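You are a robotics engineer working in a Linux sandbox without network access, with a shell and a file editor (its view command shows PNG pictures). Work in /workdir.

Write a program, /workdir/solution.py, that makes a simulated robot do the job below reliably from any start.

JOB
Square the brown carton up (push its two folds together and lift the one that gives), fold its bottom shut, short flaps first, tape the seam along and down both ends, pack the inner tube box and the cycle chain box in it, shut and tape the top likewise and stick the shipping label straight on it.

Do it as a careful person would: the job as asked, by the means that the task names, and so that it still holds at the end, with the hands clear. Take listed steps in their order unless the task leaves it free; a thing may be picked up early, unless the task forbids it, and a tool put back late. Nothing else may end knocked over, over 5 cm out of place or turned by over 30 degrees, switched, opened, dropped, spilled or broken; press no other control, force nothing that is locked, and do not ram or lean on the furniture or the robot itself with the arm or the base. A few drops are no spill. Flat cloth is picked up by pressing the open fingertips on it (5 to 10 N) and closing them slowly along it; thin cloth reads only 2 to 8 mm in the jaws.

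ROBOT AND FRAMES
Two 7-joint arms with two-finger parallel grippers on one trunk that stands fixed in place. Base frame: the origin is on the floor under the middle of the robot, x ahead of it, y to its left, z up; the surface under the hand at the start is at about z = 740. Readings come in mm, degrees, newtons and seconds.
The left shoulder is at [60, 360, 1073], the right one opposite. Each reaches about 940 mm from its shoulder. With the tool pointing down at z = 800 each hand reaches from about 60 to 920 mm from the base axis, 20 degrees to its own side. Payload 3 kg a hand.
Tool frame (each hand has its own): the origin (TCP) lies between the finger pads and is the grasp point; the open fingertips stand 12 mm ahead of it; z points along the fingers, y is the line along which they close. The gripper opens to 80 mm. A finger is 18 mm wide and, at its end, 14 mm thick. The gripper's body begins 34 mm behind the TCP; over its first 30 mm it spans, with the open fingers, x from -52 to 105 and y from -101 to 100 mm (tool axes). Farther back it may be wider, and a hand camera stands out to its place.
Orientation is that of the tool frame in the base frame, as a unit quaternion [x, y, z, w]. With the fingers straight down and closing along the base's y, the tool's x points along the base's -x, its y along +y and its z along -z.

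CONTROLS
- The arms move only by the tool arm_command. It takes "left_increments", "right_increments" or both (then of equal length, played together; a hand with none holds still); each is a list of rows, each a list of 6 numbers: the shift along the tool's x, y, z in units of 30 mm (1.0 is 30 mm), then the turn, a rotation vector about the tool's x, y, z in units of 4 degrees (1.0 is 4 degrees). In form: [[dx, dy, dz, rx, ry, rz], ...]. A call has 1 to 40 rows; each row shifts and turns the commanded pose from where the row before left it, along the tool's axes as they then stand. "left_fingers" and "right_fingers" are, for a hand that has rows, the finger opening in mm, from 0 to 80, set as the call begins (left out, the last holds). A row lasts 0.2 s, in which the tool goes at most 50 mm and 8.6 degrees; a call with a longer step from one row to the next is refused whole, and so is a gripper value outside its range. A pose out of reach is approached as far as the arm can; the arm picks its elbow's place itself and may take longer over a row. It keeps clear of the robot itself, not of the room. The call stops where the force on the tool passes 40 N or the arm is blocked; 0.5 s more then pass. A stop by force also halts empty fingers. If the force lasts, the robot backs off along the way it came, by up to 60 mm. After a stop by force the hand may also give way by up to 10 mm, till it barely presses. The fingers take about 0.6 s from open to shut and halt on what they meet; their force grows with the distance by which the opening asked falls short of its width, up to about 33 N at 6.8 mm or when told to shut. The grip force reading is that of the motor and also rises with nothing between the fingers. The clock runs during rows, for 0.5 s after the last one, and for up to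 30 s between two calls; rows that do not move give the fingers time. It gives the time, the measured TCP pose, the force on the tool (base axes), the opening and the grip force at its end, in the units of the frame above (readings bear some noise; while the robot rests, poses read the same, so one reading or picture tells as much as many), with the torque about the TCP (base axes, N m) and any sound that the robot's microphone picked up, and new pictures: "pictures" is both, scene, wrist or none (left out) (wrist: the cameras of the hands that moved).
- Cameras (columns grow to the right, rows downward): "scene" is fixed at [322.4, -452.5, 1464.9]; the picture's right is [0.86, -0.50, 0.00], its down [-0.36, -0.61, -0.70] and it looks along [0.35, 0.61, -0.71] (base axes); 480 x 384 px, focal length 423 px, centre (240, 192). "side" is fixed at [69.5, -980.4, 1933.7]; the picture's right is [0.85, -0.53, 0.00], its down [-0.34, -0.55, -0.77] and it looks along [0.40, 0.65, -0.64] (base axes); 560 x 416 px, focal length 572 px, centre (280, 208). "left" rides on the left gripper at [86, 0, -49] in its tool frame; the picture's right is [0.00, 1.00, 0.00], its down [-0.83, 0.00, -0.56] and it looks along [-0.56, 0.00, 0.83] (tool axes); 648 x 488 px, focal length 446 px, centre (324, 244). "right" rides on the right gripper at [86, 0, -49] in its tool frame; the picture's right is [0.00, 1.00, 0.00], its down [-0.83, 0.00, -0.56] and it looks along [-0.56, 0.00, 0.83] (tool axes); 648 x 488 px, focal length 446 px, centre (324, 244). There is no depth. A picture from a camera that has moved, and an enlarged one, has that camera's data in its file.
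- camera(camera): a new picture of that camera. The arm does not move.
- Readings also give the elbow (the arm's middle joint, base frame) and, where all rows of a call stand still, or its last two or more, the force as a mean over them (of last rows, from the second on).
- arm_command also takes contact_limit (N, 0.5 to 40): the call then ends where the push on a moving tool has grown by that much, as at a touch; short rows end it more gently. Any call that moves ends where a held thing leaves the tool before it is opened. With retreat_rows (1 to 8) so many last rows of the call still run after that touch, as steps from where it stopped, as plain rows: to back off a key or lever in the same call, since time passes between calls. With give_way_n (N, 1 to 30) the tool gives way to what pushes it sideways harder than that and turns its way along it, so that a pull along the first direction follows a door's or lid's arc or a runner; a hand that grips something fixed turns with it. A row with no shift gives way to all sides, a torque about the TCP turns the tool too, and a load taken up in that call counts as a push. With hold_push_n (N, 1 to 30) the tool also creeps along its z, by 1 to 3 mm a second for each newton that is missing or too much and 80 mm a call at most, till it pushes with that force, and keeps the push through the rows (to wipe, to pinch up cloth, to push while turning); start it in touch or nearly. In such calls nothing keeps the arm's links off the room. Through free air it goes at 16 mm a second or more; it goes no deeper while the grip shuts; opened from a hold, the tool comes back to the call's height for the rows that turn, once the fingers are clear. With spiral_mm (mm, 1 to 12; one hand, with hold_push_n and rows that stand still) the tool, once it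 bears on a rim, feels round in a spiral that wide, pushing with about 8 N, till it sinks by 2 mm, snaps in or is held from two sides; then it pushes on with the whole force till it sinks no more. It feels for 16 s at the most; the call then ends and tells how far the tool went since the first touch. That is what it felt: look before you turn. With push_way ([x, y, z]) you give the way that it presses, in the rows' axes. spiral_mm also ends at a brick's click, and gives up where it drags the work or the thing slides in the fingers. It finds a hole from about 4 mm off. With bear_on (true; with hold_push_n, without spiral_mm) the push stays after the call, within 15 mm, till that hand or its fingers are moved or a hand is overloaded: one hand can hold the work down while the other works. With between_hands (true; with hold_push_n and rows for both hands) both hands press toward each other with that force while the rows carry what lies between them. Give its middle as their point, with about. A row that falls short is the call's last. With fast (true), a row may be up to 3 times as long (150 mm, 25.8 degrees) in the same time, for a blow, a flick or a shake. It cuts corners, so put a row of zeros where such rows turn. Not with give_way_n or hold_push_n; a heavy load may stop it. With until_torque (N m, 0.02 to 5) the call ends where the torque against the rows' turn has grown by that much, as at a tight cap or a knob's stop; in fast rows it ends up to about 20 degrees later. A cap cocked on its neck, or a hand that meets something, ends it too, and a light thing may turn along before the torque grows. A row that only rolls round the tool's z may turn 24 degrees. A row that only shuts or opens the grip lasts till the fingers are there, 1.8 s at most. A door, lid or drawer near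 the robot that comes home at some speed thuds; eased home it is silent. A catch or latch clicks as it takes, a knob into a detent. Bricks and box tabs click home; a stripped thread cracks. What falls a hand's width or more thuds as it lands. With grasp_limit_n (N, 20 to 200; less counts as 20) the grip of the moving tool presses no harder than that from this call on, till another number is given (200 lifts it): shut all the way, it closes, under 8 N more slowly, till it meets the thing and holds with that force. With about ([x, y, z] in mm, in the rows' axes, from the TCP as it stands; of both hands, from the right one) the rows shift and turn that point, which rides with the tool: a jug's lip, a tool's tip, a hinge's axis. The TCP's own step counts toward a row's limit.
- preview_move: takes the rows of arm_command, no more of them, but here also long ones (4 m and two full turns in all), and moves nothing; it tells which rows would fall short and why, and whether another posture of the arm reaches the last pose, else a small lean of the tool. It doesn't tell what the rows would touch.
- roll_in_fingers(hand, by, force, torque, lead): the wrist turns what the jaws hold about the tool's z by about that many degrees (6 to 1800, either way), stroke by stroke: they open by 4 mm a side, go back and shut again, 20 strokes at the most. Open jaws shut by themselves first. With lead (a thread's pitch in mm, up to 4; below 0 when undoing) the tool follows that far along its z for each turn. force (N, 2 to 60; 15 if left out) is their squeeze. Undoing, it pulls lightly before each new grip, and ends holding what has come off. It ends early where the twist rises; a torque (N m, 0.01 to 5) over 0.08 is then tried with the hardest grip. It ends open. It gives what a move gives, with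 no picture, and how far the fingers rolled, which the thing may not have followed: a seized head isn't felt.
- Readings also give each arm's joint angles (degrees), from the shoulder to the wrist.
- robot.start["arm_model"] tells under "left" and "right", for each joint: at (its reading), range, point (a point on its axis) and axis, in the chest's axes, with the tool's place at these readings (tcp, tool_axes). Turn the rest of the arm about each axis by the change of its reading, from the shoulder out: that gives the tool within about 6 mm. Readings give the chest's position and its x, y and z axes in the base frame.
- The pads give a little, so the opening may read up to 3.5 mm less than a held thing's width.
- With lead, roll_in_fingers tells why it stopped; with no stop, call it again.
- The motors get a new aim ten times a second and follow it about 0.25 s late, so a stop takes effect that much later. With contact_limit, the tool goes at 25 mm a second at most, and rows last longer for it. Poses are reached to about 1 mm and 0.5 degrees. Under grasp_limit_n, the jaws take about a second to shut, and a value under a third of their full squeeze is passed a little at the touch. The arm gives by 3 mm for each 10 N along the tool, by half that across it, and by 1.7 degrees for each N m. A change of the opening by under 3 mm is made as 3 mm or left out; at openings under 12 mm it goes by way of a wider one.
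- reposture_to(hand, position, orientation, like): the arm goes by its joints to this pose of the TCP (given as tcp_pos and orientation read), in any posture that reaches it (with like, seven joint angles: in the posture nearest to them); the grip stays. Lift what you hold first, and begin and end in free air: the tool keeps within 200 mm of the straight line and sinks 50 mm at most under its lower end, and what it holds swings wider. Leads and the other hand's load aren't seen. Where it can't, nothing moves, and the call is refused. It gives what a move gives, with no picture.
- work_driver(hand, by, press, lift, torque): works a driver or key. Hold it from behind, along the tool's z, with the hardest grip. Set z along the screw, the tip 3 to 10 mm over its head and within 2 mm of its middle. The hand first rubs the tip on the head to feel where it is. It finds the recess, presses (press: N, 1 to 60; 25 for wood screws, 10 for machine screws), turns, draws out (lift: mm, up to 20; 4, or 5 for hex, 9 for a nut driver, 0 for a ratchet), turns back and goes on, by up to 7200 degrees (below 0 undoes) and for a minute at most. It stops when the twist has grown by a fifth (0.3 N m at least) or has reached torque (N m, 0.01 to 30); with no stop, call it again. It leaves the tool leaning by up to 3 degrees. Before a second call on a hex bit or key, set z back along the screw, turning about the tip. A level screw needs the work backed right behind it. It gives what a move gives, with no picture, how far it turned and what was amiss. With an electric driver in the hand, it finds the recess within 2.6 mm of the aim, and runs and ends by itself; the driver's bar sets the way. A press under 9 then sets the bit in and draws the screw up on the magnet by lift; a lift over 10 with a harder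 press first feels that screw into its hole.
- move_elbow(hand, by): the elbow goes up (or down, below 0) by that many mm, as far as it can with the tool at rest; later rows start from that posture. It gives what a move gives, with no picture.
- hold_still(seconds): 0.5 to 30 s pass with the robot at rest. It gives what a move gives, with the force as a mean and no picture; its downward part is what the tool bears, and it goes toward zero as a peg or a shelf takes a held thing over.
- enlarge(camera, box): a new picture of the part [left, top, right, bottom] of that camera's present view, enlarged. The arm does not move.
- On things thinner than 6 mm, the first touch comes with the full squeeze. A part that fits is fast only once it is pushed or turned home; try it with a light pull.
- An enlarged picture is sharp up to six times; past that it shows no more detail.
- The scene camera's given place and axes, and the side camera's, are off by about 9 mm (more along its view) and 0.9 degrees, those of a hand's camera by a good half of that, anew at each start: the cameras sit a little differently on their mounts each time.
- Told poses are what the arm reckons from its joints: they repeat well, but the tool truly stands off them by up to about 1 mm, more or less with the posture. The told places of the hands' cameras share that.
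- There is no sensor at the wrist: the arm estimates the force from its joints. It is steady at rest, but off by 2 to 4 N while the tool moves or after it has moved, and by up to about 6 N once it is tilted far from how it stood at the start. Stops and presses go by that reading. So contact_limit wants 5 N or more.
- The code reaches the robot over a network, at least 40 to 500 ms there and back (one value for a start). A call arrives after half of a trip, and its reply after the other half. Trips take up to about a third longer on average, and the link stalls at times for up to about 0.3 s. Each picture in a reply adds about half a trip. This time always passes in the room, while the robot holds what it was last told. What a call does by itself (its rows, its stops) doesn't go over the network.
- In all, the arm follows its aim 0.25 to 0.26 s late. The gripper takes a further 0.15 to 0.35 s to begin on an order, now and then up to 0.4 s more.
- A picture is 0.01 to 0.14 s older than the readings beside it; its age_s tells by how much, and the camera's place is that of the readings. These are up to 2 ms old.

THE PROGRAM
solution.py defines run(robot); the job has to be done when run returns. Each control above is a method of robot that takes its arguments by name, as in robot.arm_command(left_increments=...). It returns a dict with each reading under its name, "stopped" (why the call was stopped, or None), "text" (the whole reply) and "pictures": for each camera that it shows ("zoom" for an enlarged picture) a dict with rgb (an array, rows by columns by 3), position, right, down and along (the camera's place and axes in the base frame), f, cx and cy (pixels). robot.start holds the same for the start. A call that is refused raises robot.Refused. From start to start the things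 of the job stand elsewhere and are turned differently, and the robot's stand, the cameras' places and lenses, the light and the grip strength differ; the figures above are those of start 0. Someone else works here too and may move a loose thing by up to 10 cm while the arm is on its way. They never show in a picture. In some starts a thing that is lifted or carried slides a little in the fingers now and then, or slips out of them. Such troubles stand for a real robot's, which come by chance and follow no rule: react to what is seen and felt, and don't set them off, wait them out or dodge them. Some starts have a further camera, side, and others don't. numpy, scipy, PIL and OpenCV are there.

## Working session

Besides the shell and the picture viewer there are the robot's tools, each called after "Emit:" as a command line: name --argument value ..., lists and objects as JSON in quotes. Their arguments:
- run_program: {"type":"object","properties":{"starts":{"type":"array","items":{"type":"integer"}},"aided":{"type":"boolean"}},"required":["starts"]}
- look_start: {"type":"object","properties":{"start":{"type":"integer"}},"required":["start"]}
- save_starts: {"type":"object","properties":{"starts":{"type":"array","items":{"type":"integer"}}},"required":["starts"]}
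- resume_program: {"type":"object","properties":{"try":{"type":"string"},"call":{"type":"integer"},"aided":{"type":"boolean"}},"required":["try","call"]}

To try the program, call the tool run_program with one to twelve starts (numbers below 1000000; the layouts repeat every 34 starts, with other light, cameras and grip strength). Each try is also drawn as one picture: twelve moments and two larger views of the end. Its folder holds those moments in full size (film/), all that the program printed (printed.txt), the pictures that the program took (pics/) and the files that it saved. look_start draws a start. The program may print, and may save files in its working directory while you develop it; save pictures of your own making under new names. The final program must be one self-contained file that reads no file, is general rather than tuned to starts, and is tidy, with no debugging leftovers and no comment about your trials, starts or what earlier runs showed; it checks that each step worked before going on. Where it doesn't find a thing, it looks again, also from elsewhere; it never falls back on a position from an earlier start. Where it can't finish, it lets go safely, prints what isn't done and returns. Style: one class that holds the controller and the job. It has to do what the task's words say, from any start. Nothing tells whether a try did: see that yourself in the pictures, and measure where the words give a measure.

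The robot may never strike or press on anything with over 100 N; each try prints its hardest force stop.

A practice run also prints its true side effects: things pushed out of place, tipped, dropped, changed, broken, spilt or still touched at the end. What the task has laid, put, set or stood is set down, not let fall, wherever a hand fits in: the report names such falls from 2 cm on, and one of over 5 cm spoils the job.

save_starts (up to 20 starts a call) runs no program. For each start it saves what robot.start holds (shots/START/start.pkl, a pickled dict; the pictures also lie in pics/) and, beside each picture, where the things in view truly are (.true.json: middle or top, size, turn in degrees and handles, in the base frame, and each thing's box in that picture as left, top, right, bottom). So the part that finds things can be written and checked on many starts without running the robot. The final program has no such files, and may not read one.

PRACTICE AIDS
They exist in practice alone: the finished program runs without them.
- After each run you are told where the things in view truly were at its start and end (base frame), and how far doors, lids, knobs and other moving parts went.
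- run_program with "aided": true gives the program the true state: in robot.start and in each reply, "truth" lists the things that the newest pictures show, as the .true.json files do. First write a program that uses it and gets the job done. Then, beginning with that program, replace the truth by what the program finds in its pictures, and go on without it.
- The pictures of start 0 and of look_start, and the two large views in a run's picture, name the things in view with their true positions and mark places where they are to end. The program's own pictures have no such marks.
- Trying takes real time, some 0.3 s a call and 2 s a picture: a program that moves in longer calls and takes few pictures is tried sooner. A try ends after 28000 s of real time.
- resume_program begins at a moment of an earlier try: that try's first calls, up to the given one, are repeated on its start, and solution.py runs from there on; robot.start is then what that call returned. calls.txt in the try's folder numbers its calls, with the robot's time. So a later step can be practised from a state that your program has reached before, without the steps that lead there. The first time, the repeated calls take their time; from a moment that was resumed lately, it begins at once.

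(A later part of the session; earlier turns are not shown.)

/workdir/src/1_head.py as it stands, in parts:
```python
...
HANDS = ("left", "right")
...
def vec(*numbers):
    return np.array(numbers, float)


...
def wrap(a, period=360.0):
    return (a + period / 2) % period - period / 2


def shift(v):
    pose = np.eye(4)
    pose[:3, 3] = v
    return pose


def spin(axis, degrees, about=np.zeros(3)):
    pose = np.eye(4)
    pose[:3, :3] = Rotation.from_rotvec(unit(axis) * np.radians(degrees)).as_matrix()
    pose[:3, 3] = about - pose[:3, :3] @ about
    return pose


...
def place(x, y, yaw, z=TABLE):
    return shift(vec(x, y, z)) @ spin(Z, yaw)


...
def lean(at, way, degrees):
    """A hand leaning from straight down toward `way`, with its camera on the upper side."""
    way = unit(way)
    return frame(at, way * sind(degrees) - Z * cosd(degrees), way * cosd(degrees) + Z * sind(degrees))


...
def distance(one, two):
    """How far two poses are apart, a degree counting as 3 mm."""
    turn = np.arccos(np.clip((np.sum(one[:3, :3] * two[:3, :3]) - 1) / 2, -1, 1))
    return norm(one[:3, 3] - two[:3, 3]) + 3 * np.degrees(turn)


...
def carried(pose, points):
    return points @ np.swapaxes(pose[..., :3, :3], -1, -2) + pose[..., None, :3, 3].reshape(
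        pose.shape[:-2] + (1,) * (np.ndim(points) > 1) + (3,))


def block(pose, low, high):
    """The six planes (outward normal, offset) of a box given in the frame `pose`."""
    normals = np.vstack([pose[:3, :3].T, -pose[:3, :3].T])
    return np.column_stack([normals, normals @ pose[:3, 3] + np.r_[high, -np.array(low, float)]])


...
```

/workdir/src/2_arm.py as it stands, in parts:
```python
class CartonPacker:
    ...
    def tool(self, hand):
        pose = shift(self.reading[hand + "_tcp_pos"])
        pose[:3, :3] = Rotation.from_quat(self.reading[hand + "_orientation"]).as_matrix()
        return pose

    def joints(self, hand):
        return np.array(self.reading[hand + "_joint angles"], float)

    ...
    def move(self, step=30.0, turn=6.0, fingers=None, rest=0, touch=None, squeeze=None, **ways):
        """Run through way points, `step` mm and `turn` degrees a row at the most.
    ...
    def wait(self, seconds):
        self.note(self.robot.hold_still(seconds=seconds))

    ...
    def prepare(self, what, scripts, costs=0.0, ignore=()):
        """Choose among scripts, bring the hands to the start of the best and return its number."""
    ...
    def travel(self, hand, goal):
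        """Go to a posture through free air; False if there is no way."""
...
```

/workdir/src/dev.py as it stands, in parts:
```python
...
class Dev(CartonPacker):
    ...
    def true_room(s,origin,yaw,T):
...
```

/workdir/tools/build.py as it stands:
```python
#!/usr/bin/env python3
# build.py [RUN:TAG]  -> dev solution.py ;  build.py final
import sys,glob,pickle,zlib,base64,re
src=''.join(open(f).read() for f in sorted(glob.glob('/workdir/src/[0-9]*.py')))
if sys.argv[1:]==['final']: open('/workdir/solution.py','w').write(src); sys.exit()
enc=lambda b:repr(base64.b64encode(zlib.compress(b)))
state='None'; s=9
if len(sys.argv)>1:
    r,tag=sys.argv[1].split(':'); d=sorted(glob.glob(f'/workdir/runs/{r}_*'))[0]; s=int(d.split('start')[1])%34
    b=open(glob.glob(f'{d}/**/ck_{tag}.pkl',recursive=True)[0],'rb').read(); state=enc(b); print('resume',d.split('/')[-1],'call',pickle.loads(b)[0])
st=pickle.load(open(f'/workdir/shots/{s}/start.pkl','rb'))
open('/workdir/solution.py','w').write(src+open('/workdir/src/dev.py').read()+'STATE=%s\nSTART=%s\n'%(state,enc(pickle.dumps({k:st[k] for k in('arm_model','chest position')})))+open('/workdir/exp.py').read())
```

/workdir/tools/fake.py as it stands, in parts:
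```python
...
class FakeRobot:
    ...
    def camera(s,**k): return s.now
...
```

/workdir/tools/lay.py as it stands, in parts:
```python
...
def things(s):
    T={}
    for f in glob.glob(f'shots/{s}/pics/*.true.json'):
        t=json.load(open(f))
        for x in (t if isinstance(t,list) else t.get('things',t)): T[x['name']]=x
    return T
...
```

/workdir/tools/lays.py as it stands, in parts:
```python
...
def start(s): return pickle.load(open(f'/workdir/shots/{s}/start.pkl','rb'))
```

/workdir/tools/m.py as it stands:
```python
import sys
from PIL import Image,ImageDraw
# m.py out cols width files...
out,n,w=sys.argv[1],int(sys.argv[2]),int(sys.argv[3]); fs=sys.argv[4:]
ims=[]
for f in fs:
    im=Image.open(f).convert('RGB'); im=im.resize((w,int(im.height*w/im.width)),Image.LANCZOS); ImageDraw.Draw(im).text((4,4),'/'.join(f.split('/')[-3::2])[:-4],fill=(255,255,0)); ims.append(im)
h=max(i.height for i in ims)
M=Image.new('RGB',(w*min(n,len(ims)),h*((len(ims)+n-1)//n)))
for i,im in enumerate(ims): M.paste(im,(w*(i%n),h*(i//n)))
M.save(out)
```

View /workdir/v/a.png

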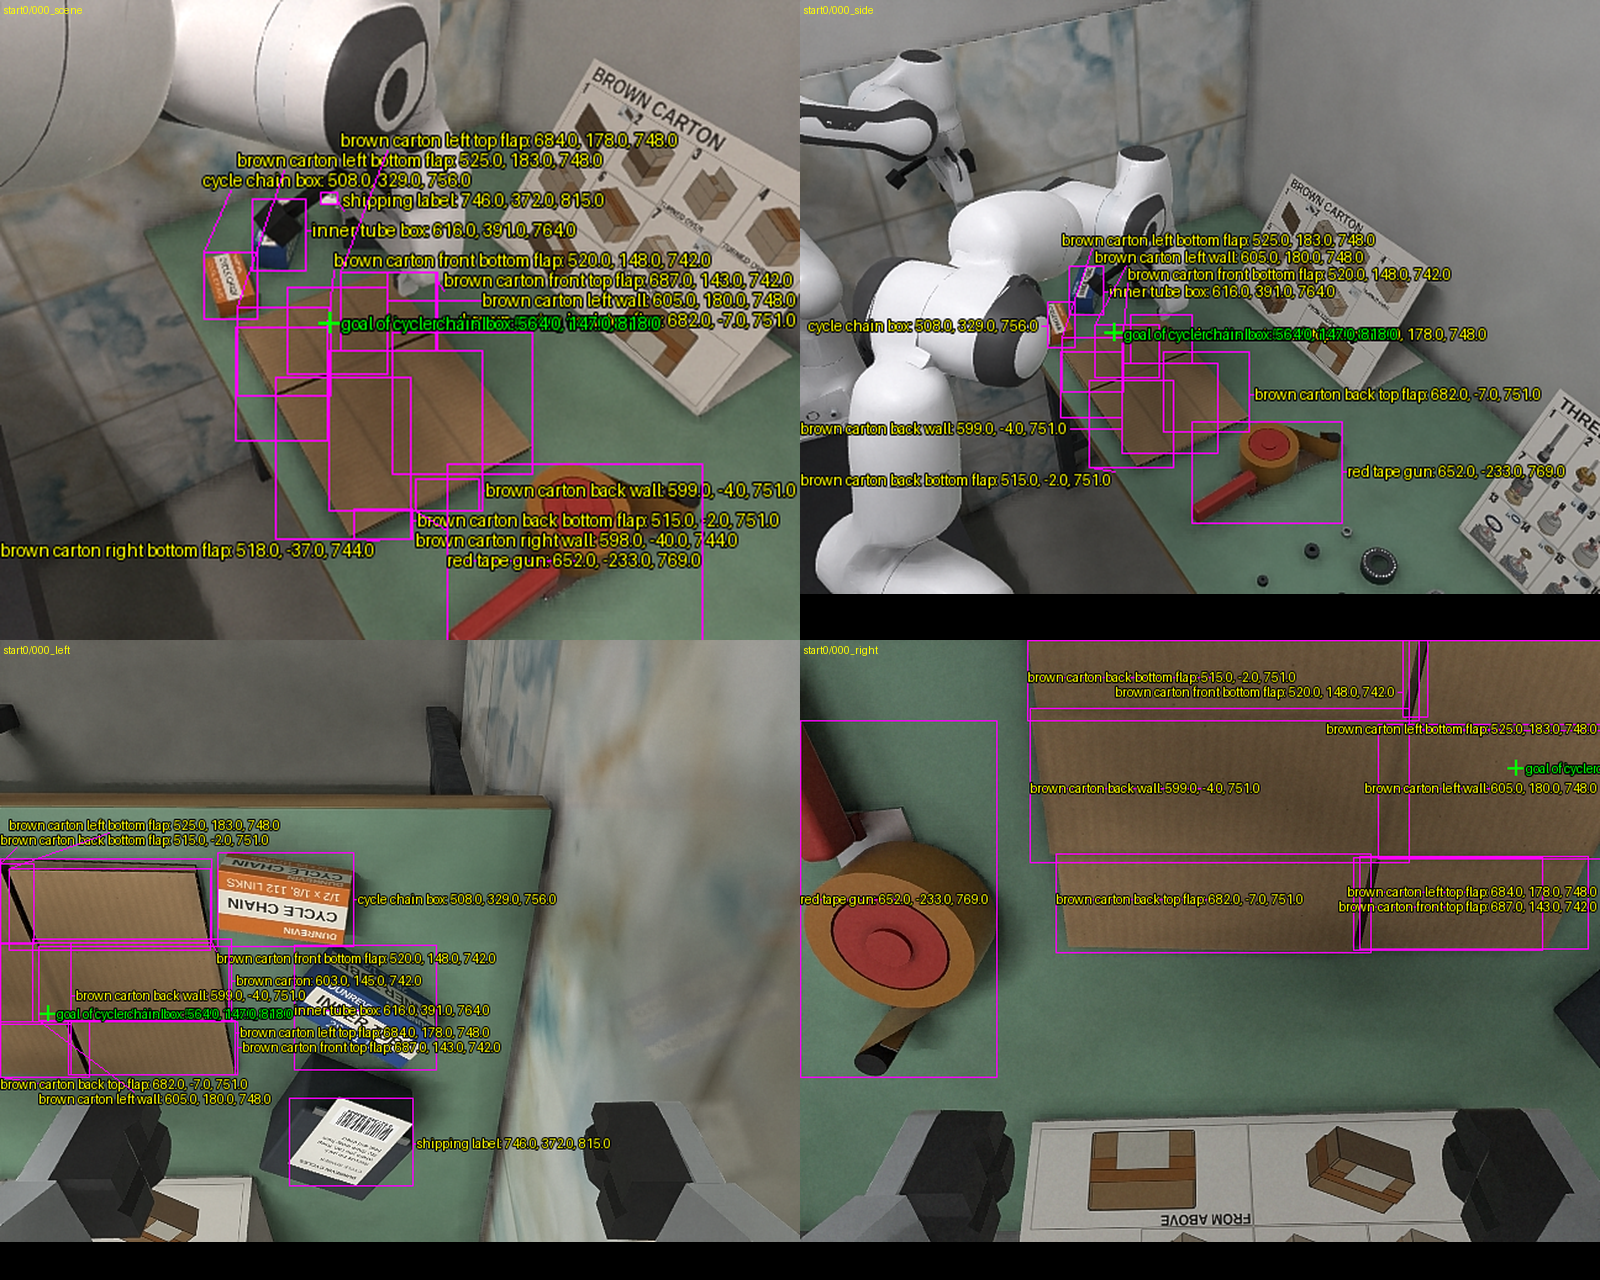

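```bash
cd /workdir
cat > exp.py <<'EOF'
KIND=Aided
BASE={1:(-425,-525),3:(-425,-575),6:(-425,-525),8:(-375,-525),18:(-425,-525),23:(-425,-525),32:(-475,-525)}
def main(b):
    b.verbose=0; data=[]
    def snap(h,tag):
        t0=b.tool(h); b.wait(0.5); r=b.robot.camera(camera=h); p=r['pictures'][h]
        if not data: print(list(r.keys()),{k:v for k,v in p.items() if k!='rgb'})
        data.append(dict(tag=tag,hand=h,pic={k:(cv2.imencode('.png',v)[1] if k=='rgb' else v) for k,v in p.items()},reading={k:v for k,v in b.reading.items()if k!='pictures'},truth=r.get('truth'),drift=distance(t0,b.tool(h))))
    h='right'; T=b.tool(h); b.move(right=[shift(Z*(1180-T[2,3]))@T]); q=b.joints(h)
    for a in np.linspace(105,-195,6):
        q[6]=a; assert b.travel(h,q); snap(h,'survey')
    T={t['name']:t for d in data for t in d['truth']}; T.update({t['name']:t for t in b.robot.start['truth']})
    g=T['red tape gun']; F=place(*g['centre'][:2],g['yaw']-5)@shift(vec(-227,758,0)); b.true_room(F[:2,3],g['yaw']-5,T)
    c=T['brown carton inside']; flat=place(*c['top'][:2],c['yaw'])@shift(vec(-110,40,0)); target=carried(flat,185*X)
    b.things['carton']=block(flat,(0,-121,0),(371,121,14))
    for h in HANDS[::-1]:
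        used=[]
        for k in range(3):
            az=[a for a in range(0,360,30) if all(abs(wrap(a-u))>65 for u in used)]
            opts=[(a,[{h:[place(*target[:2],a)@spin(Y,-s)@lean(vec(-170,0,r),-X,0)]}]) for a in az for s,r in ((0,370),(-15,370))]
            try: i=b.prepare('look',[o for _,o in opts])
            except RuntimeError: break
            used.append(opts[i][0]); snap(h,'look')
        print(h,used,end=' ')
    print('drift %.2f'%max(d['drift'] for d in data),b.robot.n)
    pickle.dump(dict(data=data,start={k:v for k,v in b.robot.start.items() if k!='pictures'},table=F),open('data.pkl','wb'))
EOF
python3 tools/build.py
```

```text
(no output)
```

Emit:
run_program --starts '[0,12,29,3]' --aided true

```text
start 0: the program ran to its end; ended at 58 s after 40 calls; force stops 0; side effects: none; picture: runs/065_start0/film.png
truly, at the start (base frame, mm): brown carton middle [603.0, 145.0, 742.0], turned -92.0 degrees; inner tube box middle [616.0, 391.0, 764.0], turned 52.0 degrees; brown carton inside top [564.0, 147.0, 818.0], turned -92.0 degrees; cycle chain box middle [508.0, 329.0, 756.0], turned -99.0 degrees; shipping label middle [746.0, 372.0, 815.0], turned -120.0 degrees; brown carton back wall middle [599.0, -4.0, 751.0], turned to 178.0 degrees (shut 90.0, open 0.0); brown carton back bottom flap middle [515.0, -2.0, 751.0], turned to 0.0 degrees (shut 90.0, open 0.0); brown carton right wall middle [598.0, -40.0, 744.0], turned to 2.0 degrees (shut 90.0, open 0.0); brown carton right bottom flap middle [518.0, -37.0, 744.0], turned to -0.0 degrees (shut 90.0, open 0.0); brown carton back top flap middle [682.0, -7.0, 751.0], turned to 0.0 degrees (shut 90.0, open 0.0); brown carton front bottom flap middle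 [520.0, 148.0, 742.0], turned to 0.0 degrees (shut 90.0, open 0.0); brown carton left wall middle [605.0, 180.0, 748.0], turned to 2.0 degrees (shut 90.0, open 0.0); brown carton left bottom flap middle [525.0, 183.0, 748.0], turned to 0.0 degrees (shut 90.0, open 0.0); brown carton front top flap middle [687.0, 143.0, 742.0], turned to 0.0 degrees (shut 90.0, open 0.0); red tape gun middle [652.0, -233.0, 769.0], turned 5.0 degrees; brown carton left top flap middle [684.0, 178.0, 748.0], turned to 0.0 degrees (shut 90.0, open 0.0)
truly, at the end (base frame, mm): inner tube box middle [616.0, 391.0, 764.0], turned 52.0 degrees; brown carton inside top [564.0, 147.0, 818.0], turned -92.0 degrees; cycle chain box middle [508.0, 329.0, 756.0], turned -99.0 degrees; shipping label middle [746.0, 372.0, 815.0], turned -120.0 degrees; brown carton back top flap middle [682.0, -7.0, 751.0], turned to 0.0 degrees (shut 90.0, open 0.0); brown carton back wall middle [599.0, -4.0, 751.0], turned to 178.0 degrees (shut 90.0, open 0.0); brown carton right top flap middle [677.0, -42.0, 744.0], turned to -0.0 degrees (shut 90.0, open 0.0); brown carton right wall middle [598.0, -40.0, 744.0], turned to 2.0 degrees (shut 90.0, open 0.0); brown carton front top flap middle [687.0, 143.0, 742.0], turned to 0.0 degrees (shut 90.0, open 0.0); brown carton left top flap middle [684.0, 178.0, 748.0], turned to 0.0 degrees (shut 90.0, open 0.0); brown carton back bottom flap middle [515.0, -2.0, 751.0], turned to 0.0 degrees (shut 90.0, open 0.0); brown carton left wall middle [605.0, 180.0, 748.0], turned to 2.0 degrees (shut 90.0, open 0.0); brown carton right bottom flap middle [518.0, -37.0, 744.0], turned to -0.0 degrees (shut 90.0, open 0.0); brown carton front bottom flap middle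 [520.0, 148.0, 742.0], turned to 0.0 degrees (shut 90.0, open 0.0); brown carton left bottom flap middle [525.0, 183.0, 748.0], turned to 0.0 degrees (shut 90.0, open 0.0)
truly, parts that move: brown carton back wall turns from 90 (shut) to 0 (open) degrees: 178 at the start, 178 to 178 on the way, 178 at the end; brown carton back bottom flap turns from 90 (shut) to 0 (open) degrees: 0 at the start, 0 to 0 on the way, 0 at the end; brown carton right wall turns from 90 (shut) to 0 (open) degrees: 2 at the start, 2 to 2 on the way, 2 at the end; brown carton right bottom flap turns from 90 (shut) to 0 (open) degrees: -0 at the start, -0 to -0 on the way, -0 at the end; brown carton back top flap turns from 90 (shut) to 0 (open) degrees: 0 at the start, 0 to 0 on the way, 0 at the end; brown carton front bottom flap turns from 90 (shut) to 0 (open) degrees: 0 at the start, 0 to 0 on the way, 0 at the end; brown carton left wall turns from 90 (shut) to 0 (open) degrees: 2 at the start, 2 to 2 on the way, 2 at the end; brown carton left bottom flap turns from 90 (shut) to 0 (open) degrees: 0 at the start, 0 to 0 on the way, 0 at the end
['stopped', 'text', 'taken', 'truth', 'pictures'] {'position': array([ 537.4,   71.5, 1228.2]), 'right': array([ 0.9,  0.3, -0. ]), 'down': array([ 0.3, -0.8,  0.6]), 'along': array([ 0.2, -0.5, -0.8]), 'f': 446.3, 'cx': 324.0, 'cy': 244.0, 'age_s': 0.111}
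right [210, 120, 30] left [330, 240, 150] drift 1.54 40

start 12: the program ran to its end; ended at 43 s after 34 calls; force stops 0; side effects: none; picture: runs/065_start12/film.png
truly, at the start (base frame, mm): inner tube box middle [813.0, -100.0, 764.0], turned -138.0 degrees; brown carton inside top [653.0, -232.0, 818.0], turned -147.0 degrees; cycle chain box middle [762.0, -1.0, 756.0], turned 73.0 degrees; shipping label middle [925.0, -204.0, 815.0], turned -116.0 degrees; brown carton back top flap middle [595.0, -417.0, 751.0], turned to 0.0 degrees (shut 90.0, open 0.0); brown carton back wall middle [549.0, -347.0, 751.0], turned to 178.0 degrees (shut 90.0, open 0.0); brown carton right top flap middle [563.0, -433.0, 744.0], turned to -0.0 degrees (shut 90.0, open 0.0); brown carton right wall middle [520.0, -366.0, 744.0], turned to 2.0 degrees (shut 90.0, open 0.0); brown carton back bottom flap middle [503.0, -277.0, 751.0], turned to 0.0 degrees (shut 90.0, open 0.0); brown carton right bottom flap middle [476.0, -299.0, 744.0], turned to -0.0 degrees (shut 90.0, open 0.0); red tape gun middle [437.0, -555.0, 769.0], turned -40.0 degrees; brown carton front top flap middle [721.0, -335.0, 742.0], turned to 0.0 degrees (shut 90.0, open 0.0); brown carton left top flap middle [748.0, -313.0, 748.0], turned to 0.0 degrees (shut 90.0, open 0.0); brown carton left wall middle [704.0, -246.0, 748.0], turned to 2.0 degrees (shut 90.0, open 0.0); brown carton front bottom flap middle [629.0, -195.0, 742.0], turned to 0.0 degrees (shut 90.0, open 0.0); brown carton left bottom flap middle [661.0, -179.0, 748.0], turned to 0.0 degrees (shut 90.0, open 0.0)
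truly, at the end (base frame, mm): inner tube box middle [813.0, -100.0, 764.0], turned -138.0 degrees; brown carton inside top [653.0, -232.0, 818.0], turned -147.0 degrees; cycle chain box middle [762.0, -1.0, 756.0], turned 73.0 degrees; shipping label middle [925.0, -204.0, 815.0], turned -116.0 degrees; brown carton back bottom flap middle [503.0, -277.0, 751.0], turned to 0.0 degrees (shut 90.0, open 0.0); brown carton right bottom flap middle [476.0, -299.0, 744.0], turned to -0.0 degrees (shut 90.0, open 0.0); brown carton back wall middle [549.0, -347.0, 751.0], turned to 178.0 degrees (shut 90.0, open 0.0); brown carton right wall middle [520.0, -366.0, 744.0], turned to 2.0 degrees (shut 90.0, open 0.0); brown carton front bottom flap middle [629.0, -195.0, 742.0], turned to 0.0 degrees (shut 90.0, open 0.0); brown carton left bottom flap middle [661.0, -179.0, 748.0], turned to 0.0 degrees (shut 90.0, open 0.0); brown carton back top flap middle [595.0, -417.0, 751.0], turned to 0.0 degrees (shut 90.0, open 0.0); brown carton right top flap middle [563.0, -433.0, 744.0], turned to -0.0 degrees (shut 90.0, open 0.0); brown carton left wall middle [704.0, -246.0, 748.0], turned to 2.0 degrees (shut 90.0, open 0.0)
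truly, parts that move: brown carton back top flap turns from 90 (shut) to 0 (open) degrees: 0 at the start, 0 to 0 on the way, 0 at the end; brown carton back wall turns from 90 (shut) to 0 (open) degrees: 178 at the start, 178 to 178 on the way, 178 at the end; brown carton right top flap turns from 90 (shut) to 0 (open) degrees: -0 at the start, -0 to -0 on the way, -0 at the end; brown carton right wall turns from 90 (shut) to 0 (open) degrees: 2 at the start, 2 to 2 on the way, 2 at the end; brown carton back bottom flap turns from 90 (shut) to 0 (open) degrees: 0 at the start, 0 to 0 on the way, 0 at the end; brown carton right bottom flap turns from 90 (shut) to 0 (open) degrees: -0 at the start, -0 to -0 on the way, -0 at the end; brown carton front top flap turns from 90 (shut) to 0 (open) degrees: 0 at the start, 0 to 0 on the way, 0 at the end; brown carton left top flap turns from 90 (shut) to 0 (open) degrees: 0 at the start, 0 to 0 on the way, 0 at the end
['stopped', 'text', 'taken', 'truth', 'pictures'] {'position': array([ 592.3, -313.1, 1229.7]), 'right': array([ 0.9, -0.3, -0. ]), 'down': array([-0.3, -0.8,  0.6]), 'along': array([-0.2, -0.5, -0.8]), 'f': 446.3, 'cx': 324.0, 'cy': 244.0, 'age_s': 0.028}
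right [180, 90, 0]   FAILED look [-99. -99. -99. -99. -99.]
    left: | no posture
left [330] drift 1.37 34

start 29: the program ran to its end; ended at 45 s after 35 calls; force stops 0; side effects: none; picture: runs/065_start29/film.png
truly, at the start (base frame, mm): inner tube box middle [734.0, -48.0, 764.0], turned 123.0 degrees; brown carton inside top [597.0, -268.0, 818.0], turned -105.0 degrees; cycle chain box middle [819.0, 34.0, 756.0], turned -7.0 degrees; shipping label middle [826.0, -128.0, 815.0], turned -130.0 degrees; brown carton back bottom flap middle [515.0, -401.0, 751.0], turned to 0.0 degrees (shut 90.0, open 0.0); brown carton front bottom flap middle [554.0, -256.0, 742.0], turned to 0.0 degrees (shut 90.0, open 0.0); brown carton back wall middle [596.0, -423.0, 751.0], turned to 178.0 degrees (shut 90.0, open 0.0); brown carton left bottom flap middle [567.0, -223.0, 748.0], turned to 0.0 degrees (shut 90.0, open 0.0); red tape gun middle [438.0, -555.0, 769.0], turned -40.0 degrees; brown carton left wall middle [644.0, -244.0, 748.0], turned to 2.0 degrees (shut 90.0, open 0.0); brown carton back top flap middle [677.0, -445.0, 751.0], turned to 0.0 degrees (shut 90.0, open 0.0); brown carton front top flap middle [716.0, -300.0, 742.0], turned to 0.0 degrees (shut 90.0, open 0.0); brown carton left top flap middle [721.0, -265.0, 748.0], turned to 0.0 degrees (shut 90.0, open 0.0); hub cone middle [299.0, -674.0, 747.0], turned -135.0 degrees
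truly, at the end (base frame, mm): brown carton middle [635.0, -278.0, 742.0], turned -105.0 degrees; inner tube box middle [734.0, -48.0, 764.0], turned 123.0 degrees; brown carton inside top [597.0, -268.0, 818.0], turned -105.0 degrees; cycle chain box middle [819.0, 34.0, 756.0], turned -7.0 degrees; shipping label middle [826.0, -128.0, 815.0], turned -130.0 degrees; brown carton left bottom flap middle [567.0, -223.0, 748.0], turned to 0.0 degrees (shut 90.0, open 0.0); brown carton front bottom flap middle [554.0, -256.0, 742.0], turned to 0.0 degrees (shut 90.0, open 0.0); brown carton left wall middle [644.0, -244.0, 748.0], turned to 2.0 degrees (shut 90.0, open 0.0); brown carton back bottom flap middle [515.0, -401.0, 751.0], turned to 0.0 degrees (shut 90.0, open 0.0); brown carton left top flap middle [721.0, -265.0, 748.0], turned to 0.0 degrees (shut 90.0, open 0.0); brown carton front top flap middle [716.0, -300.0, 742.0], turned to 0.0 degrees (shut 90.0, open 0.0); brown carton back wall middle [596.0, -423.0, 751.0], turned to 178.0 degrees (shut 90.0, open 0.0); brown carton right bottom flap middle [509.0, -436.0, 744.0], turned to -0.0 degrees (shut 90.0, open 0.0); brown carton right wall middle [586.0, -457.0, 744.0], turned to 2.0 degrees (shut 90.0, open 0.0)
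truly, parts that move: brown carton back bottom flap turns from 90 (shut) to 0 (open) degrees: 0 at the start, 0 to 0 on the way, 0 at the end; brown carton front bottom flap turns from 90 (shut) to 0 (open) degrees: 0 at the start, 0 to 0 on the way, 0 at the end; brown carton back wall turns from 90 (shut) to 0 (open) degrees: 178 at the start, 178 to 178 on the way, 178 at the end; brown carton left bottom flap turns from 90 (shut) to 0 (open) degrees: 0 at the start, 0 to 0 on the way, 0 at the end; brown carton left wall turns from 90 (shut) to 0 (open) degrees: 2 at the start, 2 to 2 on the way, 2 at the end; brown carton back top flap turns from 90 (shut) to 0 (open) degrees: 0 at the start, 0 to 0 on the way, 0 at the end; brown carton front top flap turns from 90 (shut) to 0 (open) degrees: 0 at the start, 0 to 0 on the way, 0 at the end; brown carton left top flap turns from 90 (shut) to 0 (open) degrees: 0 at the start, 0 to 0 on the way, 0 at the end
['stopped', 'text', 'taken', 'truth', 'pictures'] {'position': array([ 497.7, -266.5, 1228.8]), 'right': array([ 1. , -0.2,  0. ]), 'down': array([-0.2, -0.8,  0.6]), 'along': array([-0.1, -0.5, -0.8]), 'f': 446.3, 'cx': 324.0, 'cy': 244.0, 'age_s': 0.024}
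right [180, 90, 0]   FAILED look [-99. -99. -99. -99. -99.]
    left: | no posture
left [300] drift 1.32 35

start 3: the program ran to its end; ended at 22 s after 20 calls; force stops 0; side effects: none; picture: runs/065_start3/film.png
truly, at the start (base frame, mm): brown carton middle [518.0, 163.0, 742.0], turned -66.0 degrees; inner tube box middle [551.0, 414.0, 764.0], turned 27.0 degrees; brown carton inside top [482.0, 147.0, 818.0], turned -66.0 degrees; cycle chain box middle [738.0, 280.0, 756.0], turned -41.0 degrees; shipping label middle [730.0, 456.0, 815.0], turned -110.0 degrees; brown carton back bottom flap middle [501.0, -8.0, 751.0], turned to 0.0 degrees (shut 90.0, open 0.0); brown carton right bottom flap middle [519.0, -38.0, 744.0], turned to -0.0 degrees (shut 90.0, open 0.0); brown carton back wall middle [578.0, 26.0, 751.0], turned to 178.0 degrees (shut 90.0, open 0.0); brown carton right wall middle [592.0, -6.0, 744.0], turned to 2.0 degrees (shut 90.0, open 0.0); brown carton front bottom flap middle [441.0, 130.0, 742.0], turned to 0.0 degrees (shut 90.0, open 0.0); brown carton left bottom flap middle [431.0, 163.0, 748.0], turned to 0.0 degrees (shut 90.0, open 0.0); brown carton back top flap middle [655.0, 60.0, 751.0], turned to 0.0 degrees (shut 90.0, open 0.0); brown carton left wall middle [504.0, 196.0, 748.0], turned to 2.0 degrees (shut 90.0, open 0.0); brown carton right top flap middle [665.0, 26.0, 744.0], turned to -0.0 degrees (shut 90.0, open 0.0); label feeder middle [754.0, 447.0, 777.0], turned -110.0 degrees; brown carton left top flap middle [577.0, 228.0, 748.0], turned to 0.0 degrees (shut 90.0, open 0.0)
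truly, at the end (base frame, mm): brown carton middle [518.0, 163.0, 742.0], turned -66.0 degrees; inner tube box middle [551.0, 414.0, 764.0], turned 27.0 degrees; brown carton inside top [482.0, 147.0, 818.0], turned -66.0 degrees; cycle chain box middle [738.0, 280.0, 756.0], turned -41.0 degrees; shipping label middle [730.0, 456.0, 815.0], turned -110.0 degrees; label feeder middle [754.0, 447.0, 777.0], turned -110.0 degrees; brown carton left top flap middle [577.0, 228.0, 748.0], turned to 0.0 degrees (shut 90.0, open 0.0); brown carton left wall middle [504.0, 196.0, 748.0], turned to 2.0 degrees (shut 90.0, open 0.0); brown carton front top flap middle [595.0, 197.0, 742.0], turned to 0.0 degrees (shut 90.0, open 0.0); brown carton back bottom flap middle [501.0, -8.0, 751.0], turned to 0.0 degrees (shut 90.0, open 0.0); brown carton left bottom flap middle [431.0, 163.0, 748.0], turned to 0.0 degrees (shut 90.0, open 0.0); brown carton back wall middle [578.0, 26.0, 751.0], turned to 178.0 degrees (shut 90.0, open 0.0); brown carton right bottom flap middle [519.0, -38.0, 744.0], turned to -0.0 degrees (shut 90.0, open 0.0); brown carton right wall middle [592.0, -6.0, 744.0], turned to 2.0 degrees (shut 90.0, open 0.0)
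truly, parts that move: brown carton back bottom flap turns from 90 (shut) to 0 (open) degrees: 0 at the start, 0 to 0 on the way, 0 at the end; brown carton right bottom flap turns from 90 (shut) to 0 (open) degrees: -0 at the start, -0 to -0 on the way, -0 at the end; brown carton back wall turns from 90 (shut) to 0 (open) degrees: 178 at the start, 178 to 178 on the way, 178 at the end; brown carton right wall turns from 90 (shut) to 0 (open) degrees: 2 at the start, 2 to 2 on the way, 2 at the end; brown carton front bottom flap turns from 90 (shut) to 0 (open) degrees: 0 at the start, 0 to 0 on the way, 0 at the end; brown carton left bottom flap turns from 90 (shut) to 0 (open) degrees: 0 at the start, 0 to 0 on the way, 0 at the end; brown carton back top flap turns from 90 (shut) to 0 (open) degrees: 0 at the start, 0 to 0 on the way, 0 at the end; brown carton left wall turns from 90 (shut) to 0 (open) degrees: 2 at the start, 2 to 2 on the way, 2 at the end
['stopped', 'text', 'taken', 'truth', 'pictures'] {'position': array([ 445.8,   93.2, 1228.7]), 'right': array([0.9, 0.5, 0. ]), 'down': array([ 0.4, -0.7,  0.6]), 'along': array([ 0.3, -0.5, -0.8]), 'f': 446.3, 'cx': 324.0, 'cy': 244.0, 'age_s': 0.111}
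Traceback (most recent call last):
  File "solution.py", line 1067, in run
    try: main(b)
         ~~~~^^^
  File "solution.py", line 1084, in main
    g=T['red tape gun']; F=place(*g['centre'][:2],g['yaw']-5)@shift(vec(-227,758,0)); b.true_room(F[:2,3],g['yaw']-5,T)
      ~^^^^^^^^^^^^^^^^
KeyError: 'red tape gun'

 #19 L [ 482  472 1044] F[0 0 0] o80 R [ 485   17 1180] F[ 0  1 -1] o80 
0.41, 0.71, -0.54]
right_ft_torque: [-0.14, 0.0, 0.0]
right_opening: 80.0
right_finger_force: 0.1
right_joint angles: [31.3, 0.8, 10.4, 101.6, -0.3, 77.5, -194.9]
right_elbow: [124.9, -303.2, 1388.1]
chest position: [-0.0, -0.1, 1072.9]
chest axes: [[1.0, 0.0, 0.0], [0.0, 1.0, 0.0], [0.0, 0.0, 1.0]]
```

```bash
cd /workdir; ls runs/065_start0 runs/065_start0/pics; python3 tools/m.py v/a.png 4 480 runs/065_start0/pics/*.png
```

```text
runs/065_start0:
calls.txt
data.pkl
film
film.png
pics
printed.txt
solution.py

runs/065_start0/pics:
000_left.json
000_left.png
000_right.json
000_right.png
000_scene.json
000_scene.png
000_side.json
000_side.png
005_right.json
005_right.png
008_right.json
008_right.png
012_right.json
012_right.png
016_right.json
016_right.png
019_right.json
019_right.png
023_right.json
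023_right.png
026_right.json
026_right.png
030_right.json
030_right.png
035_right.json
035_right.png
041_left.json
041_left.png
045_left.json
045_left.png
049_left.json
049_left.png
```

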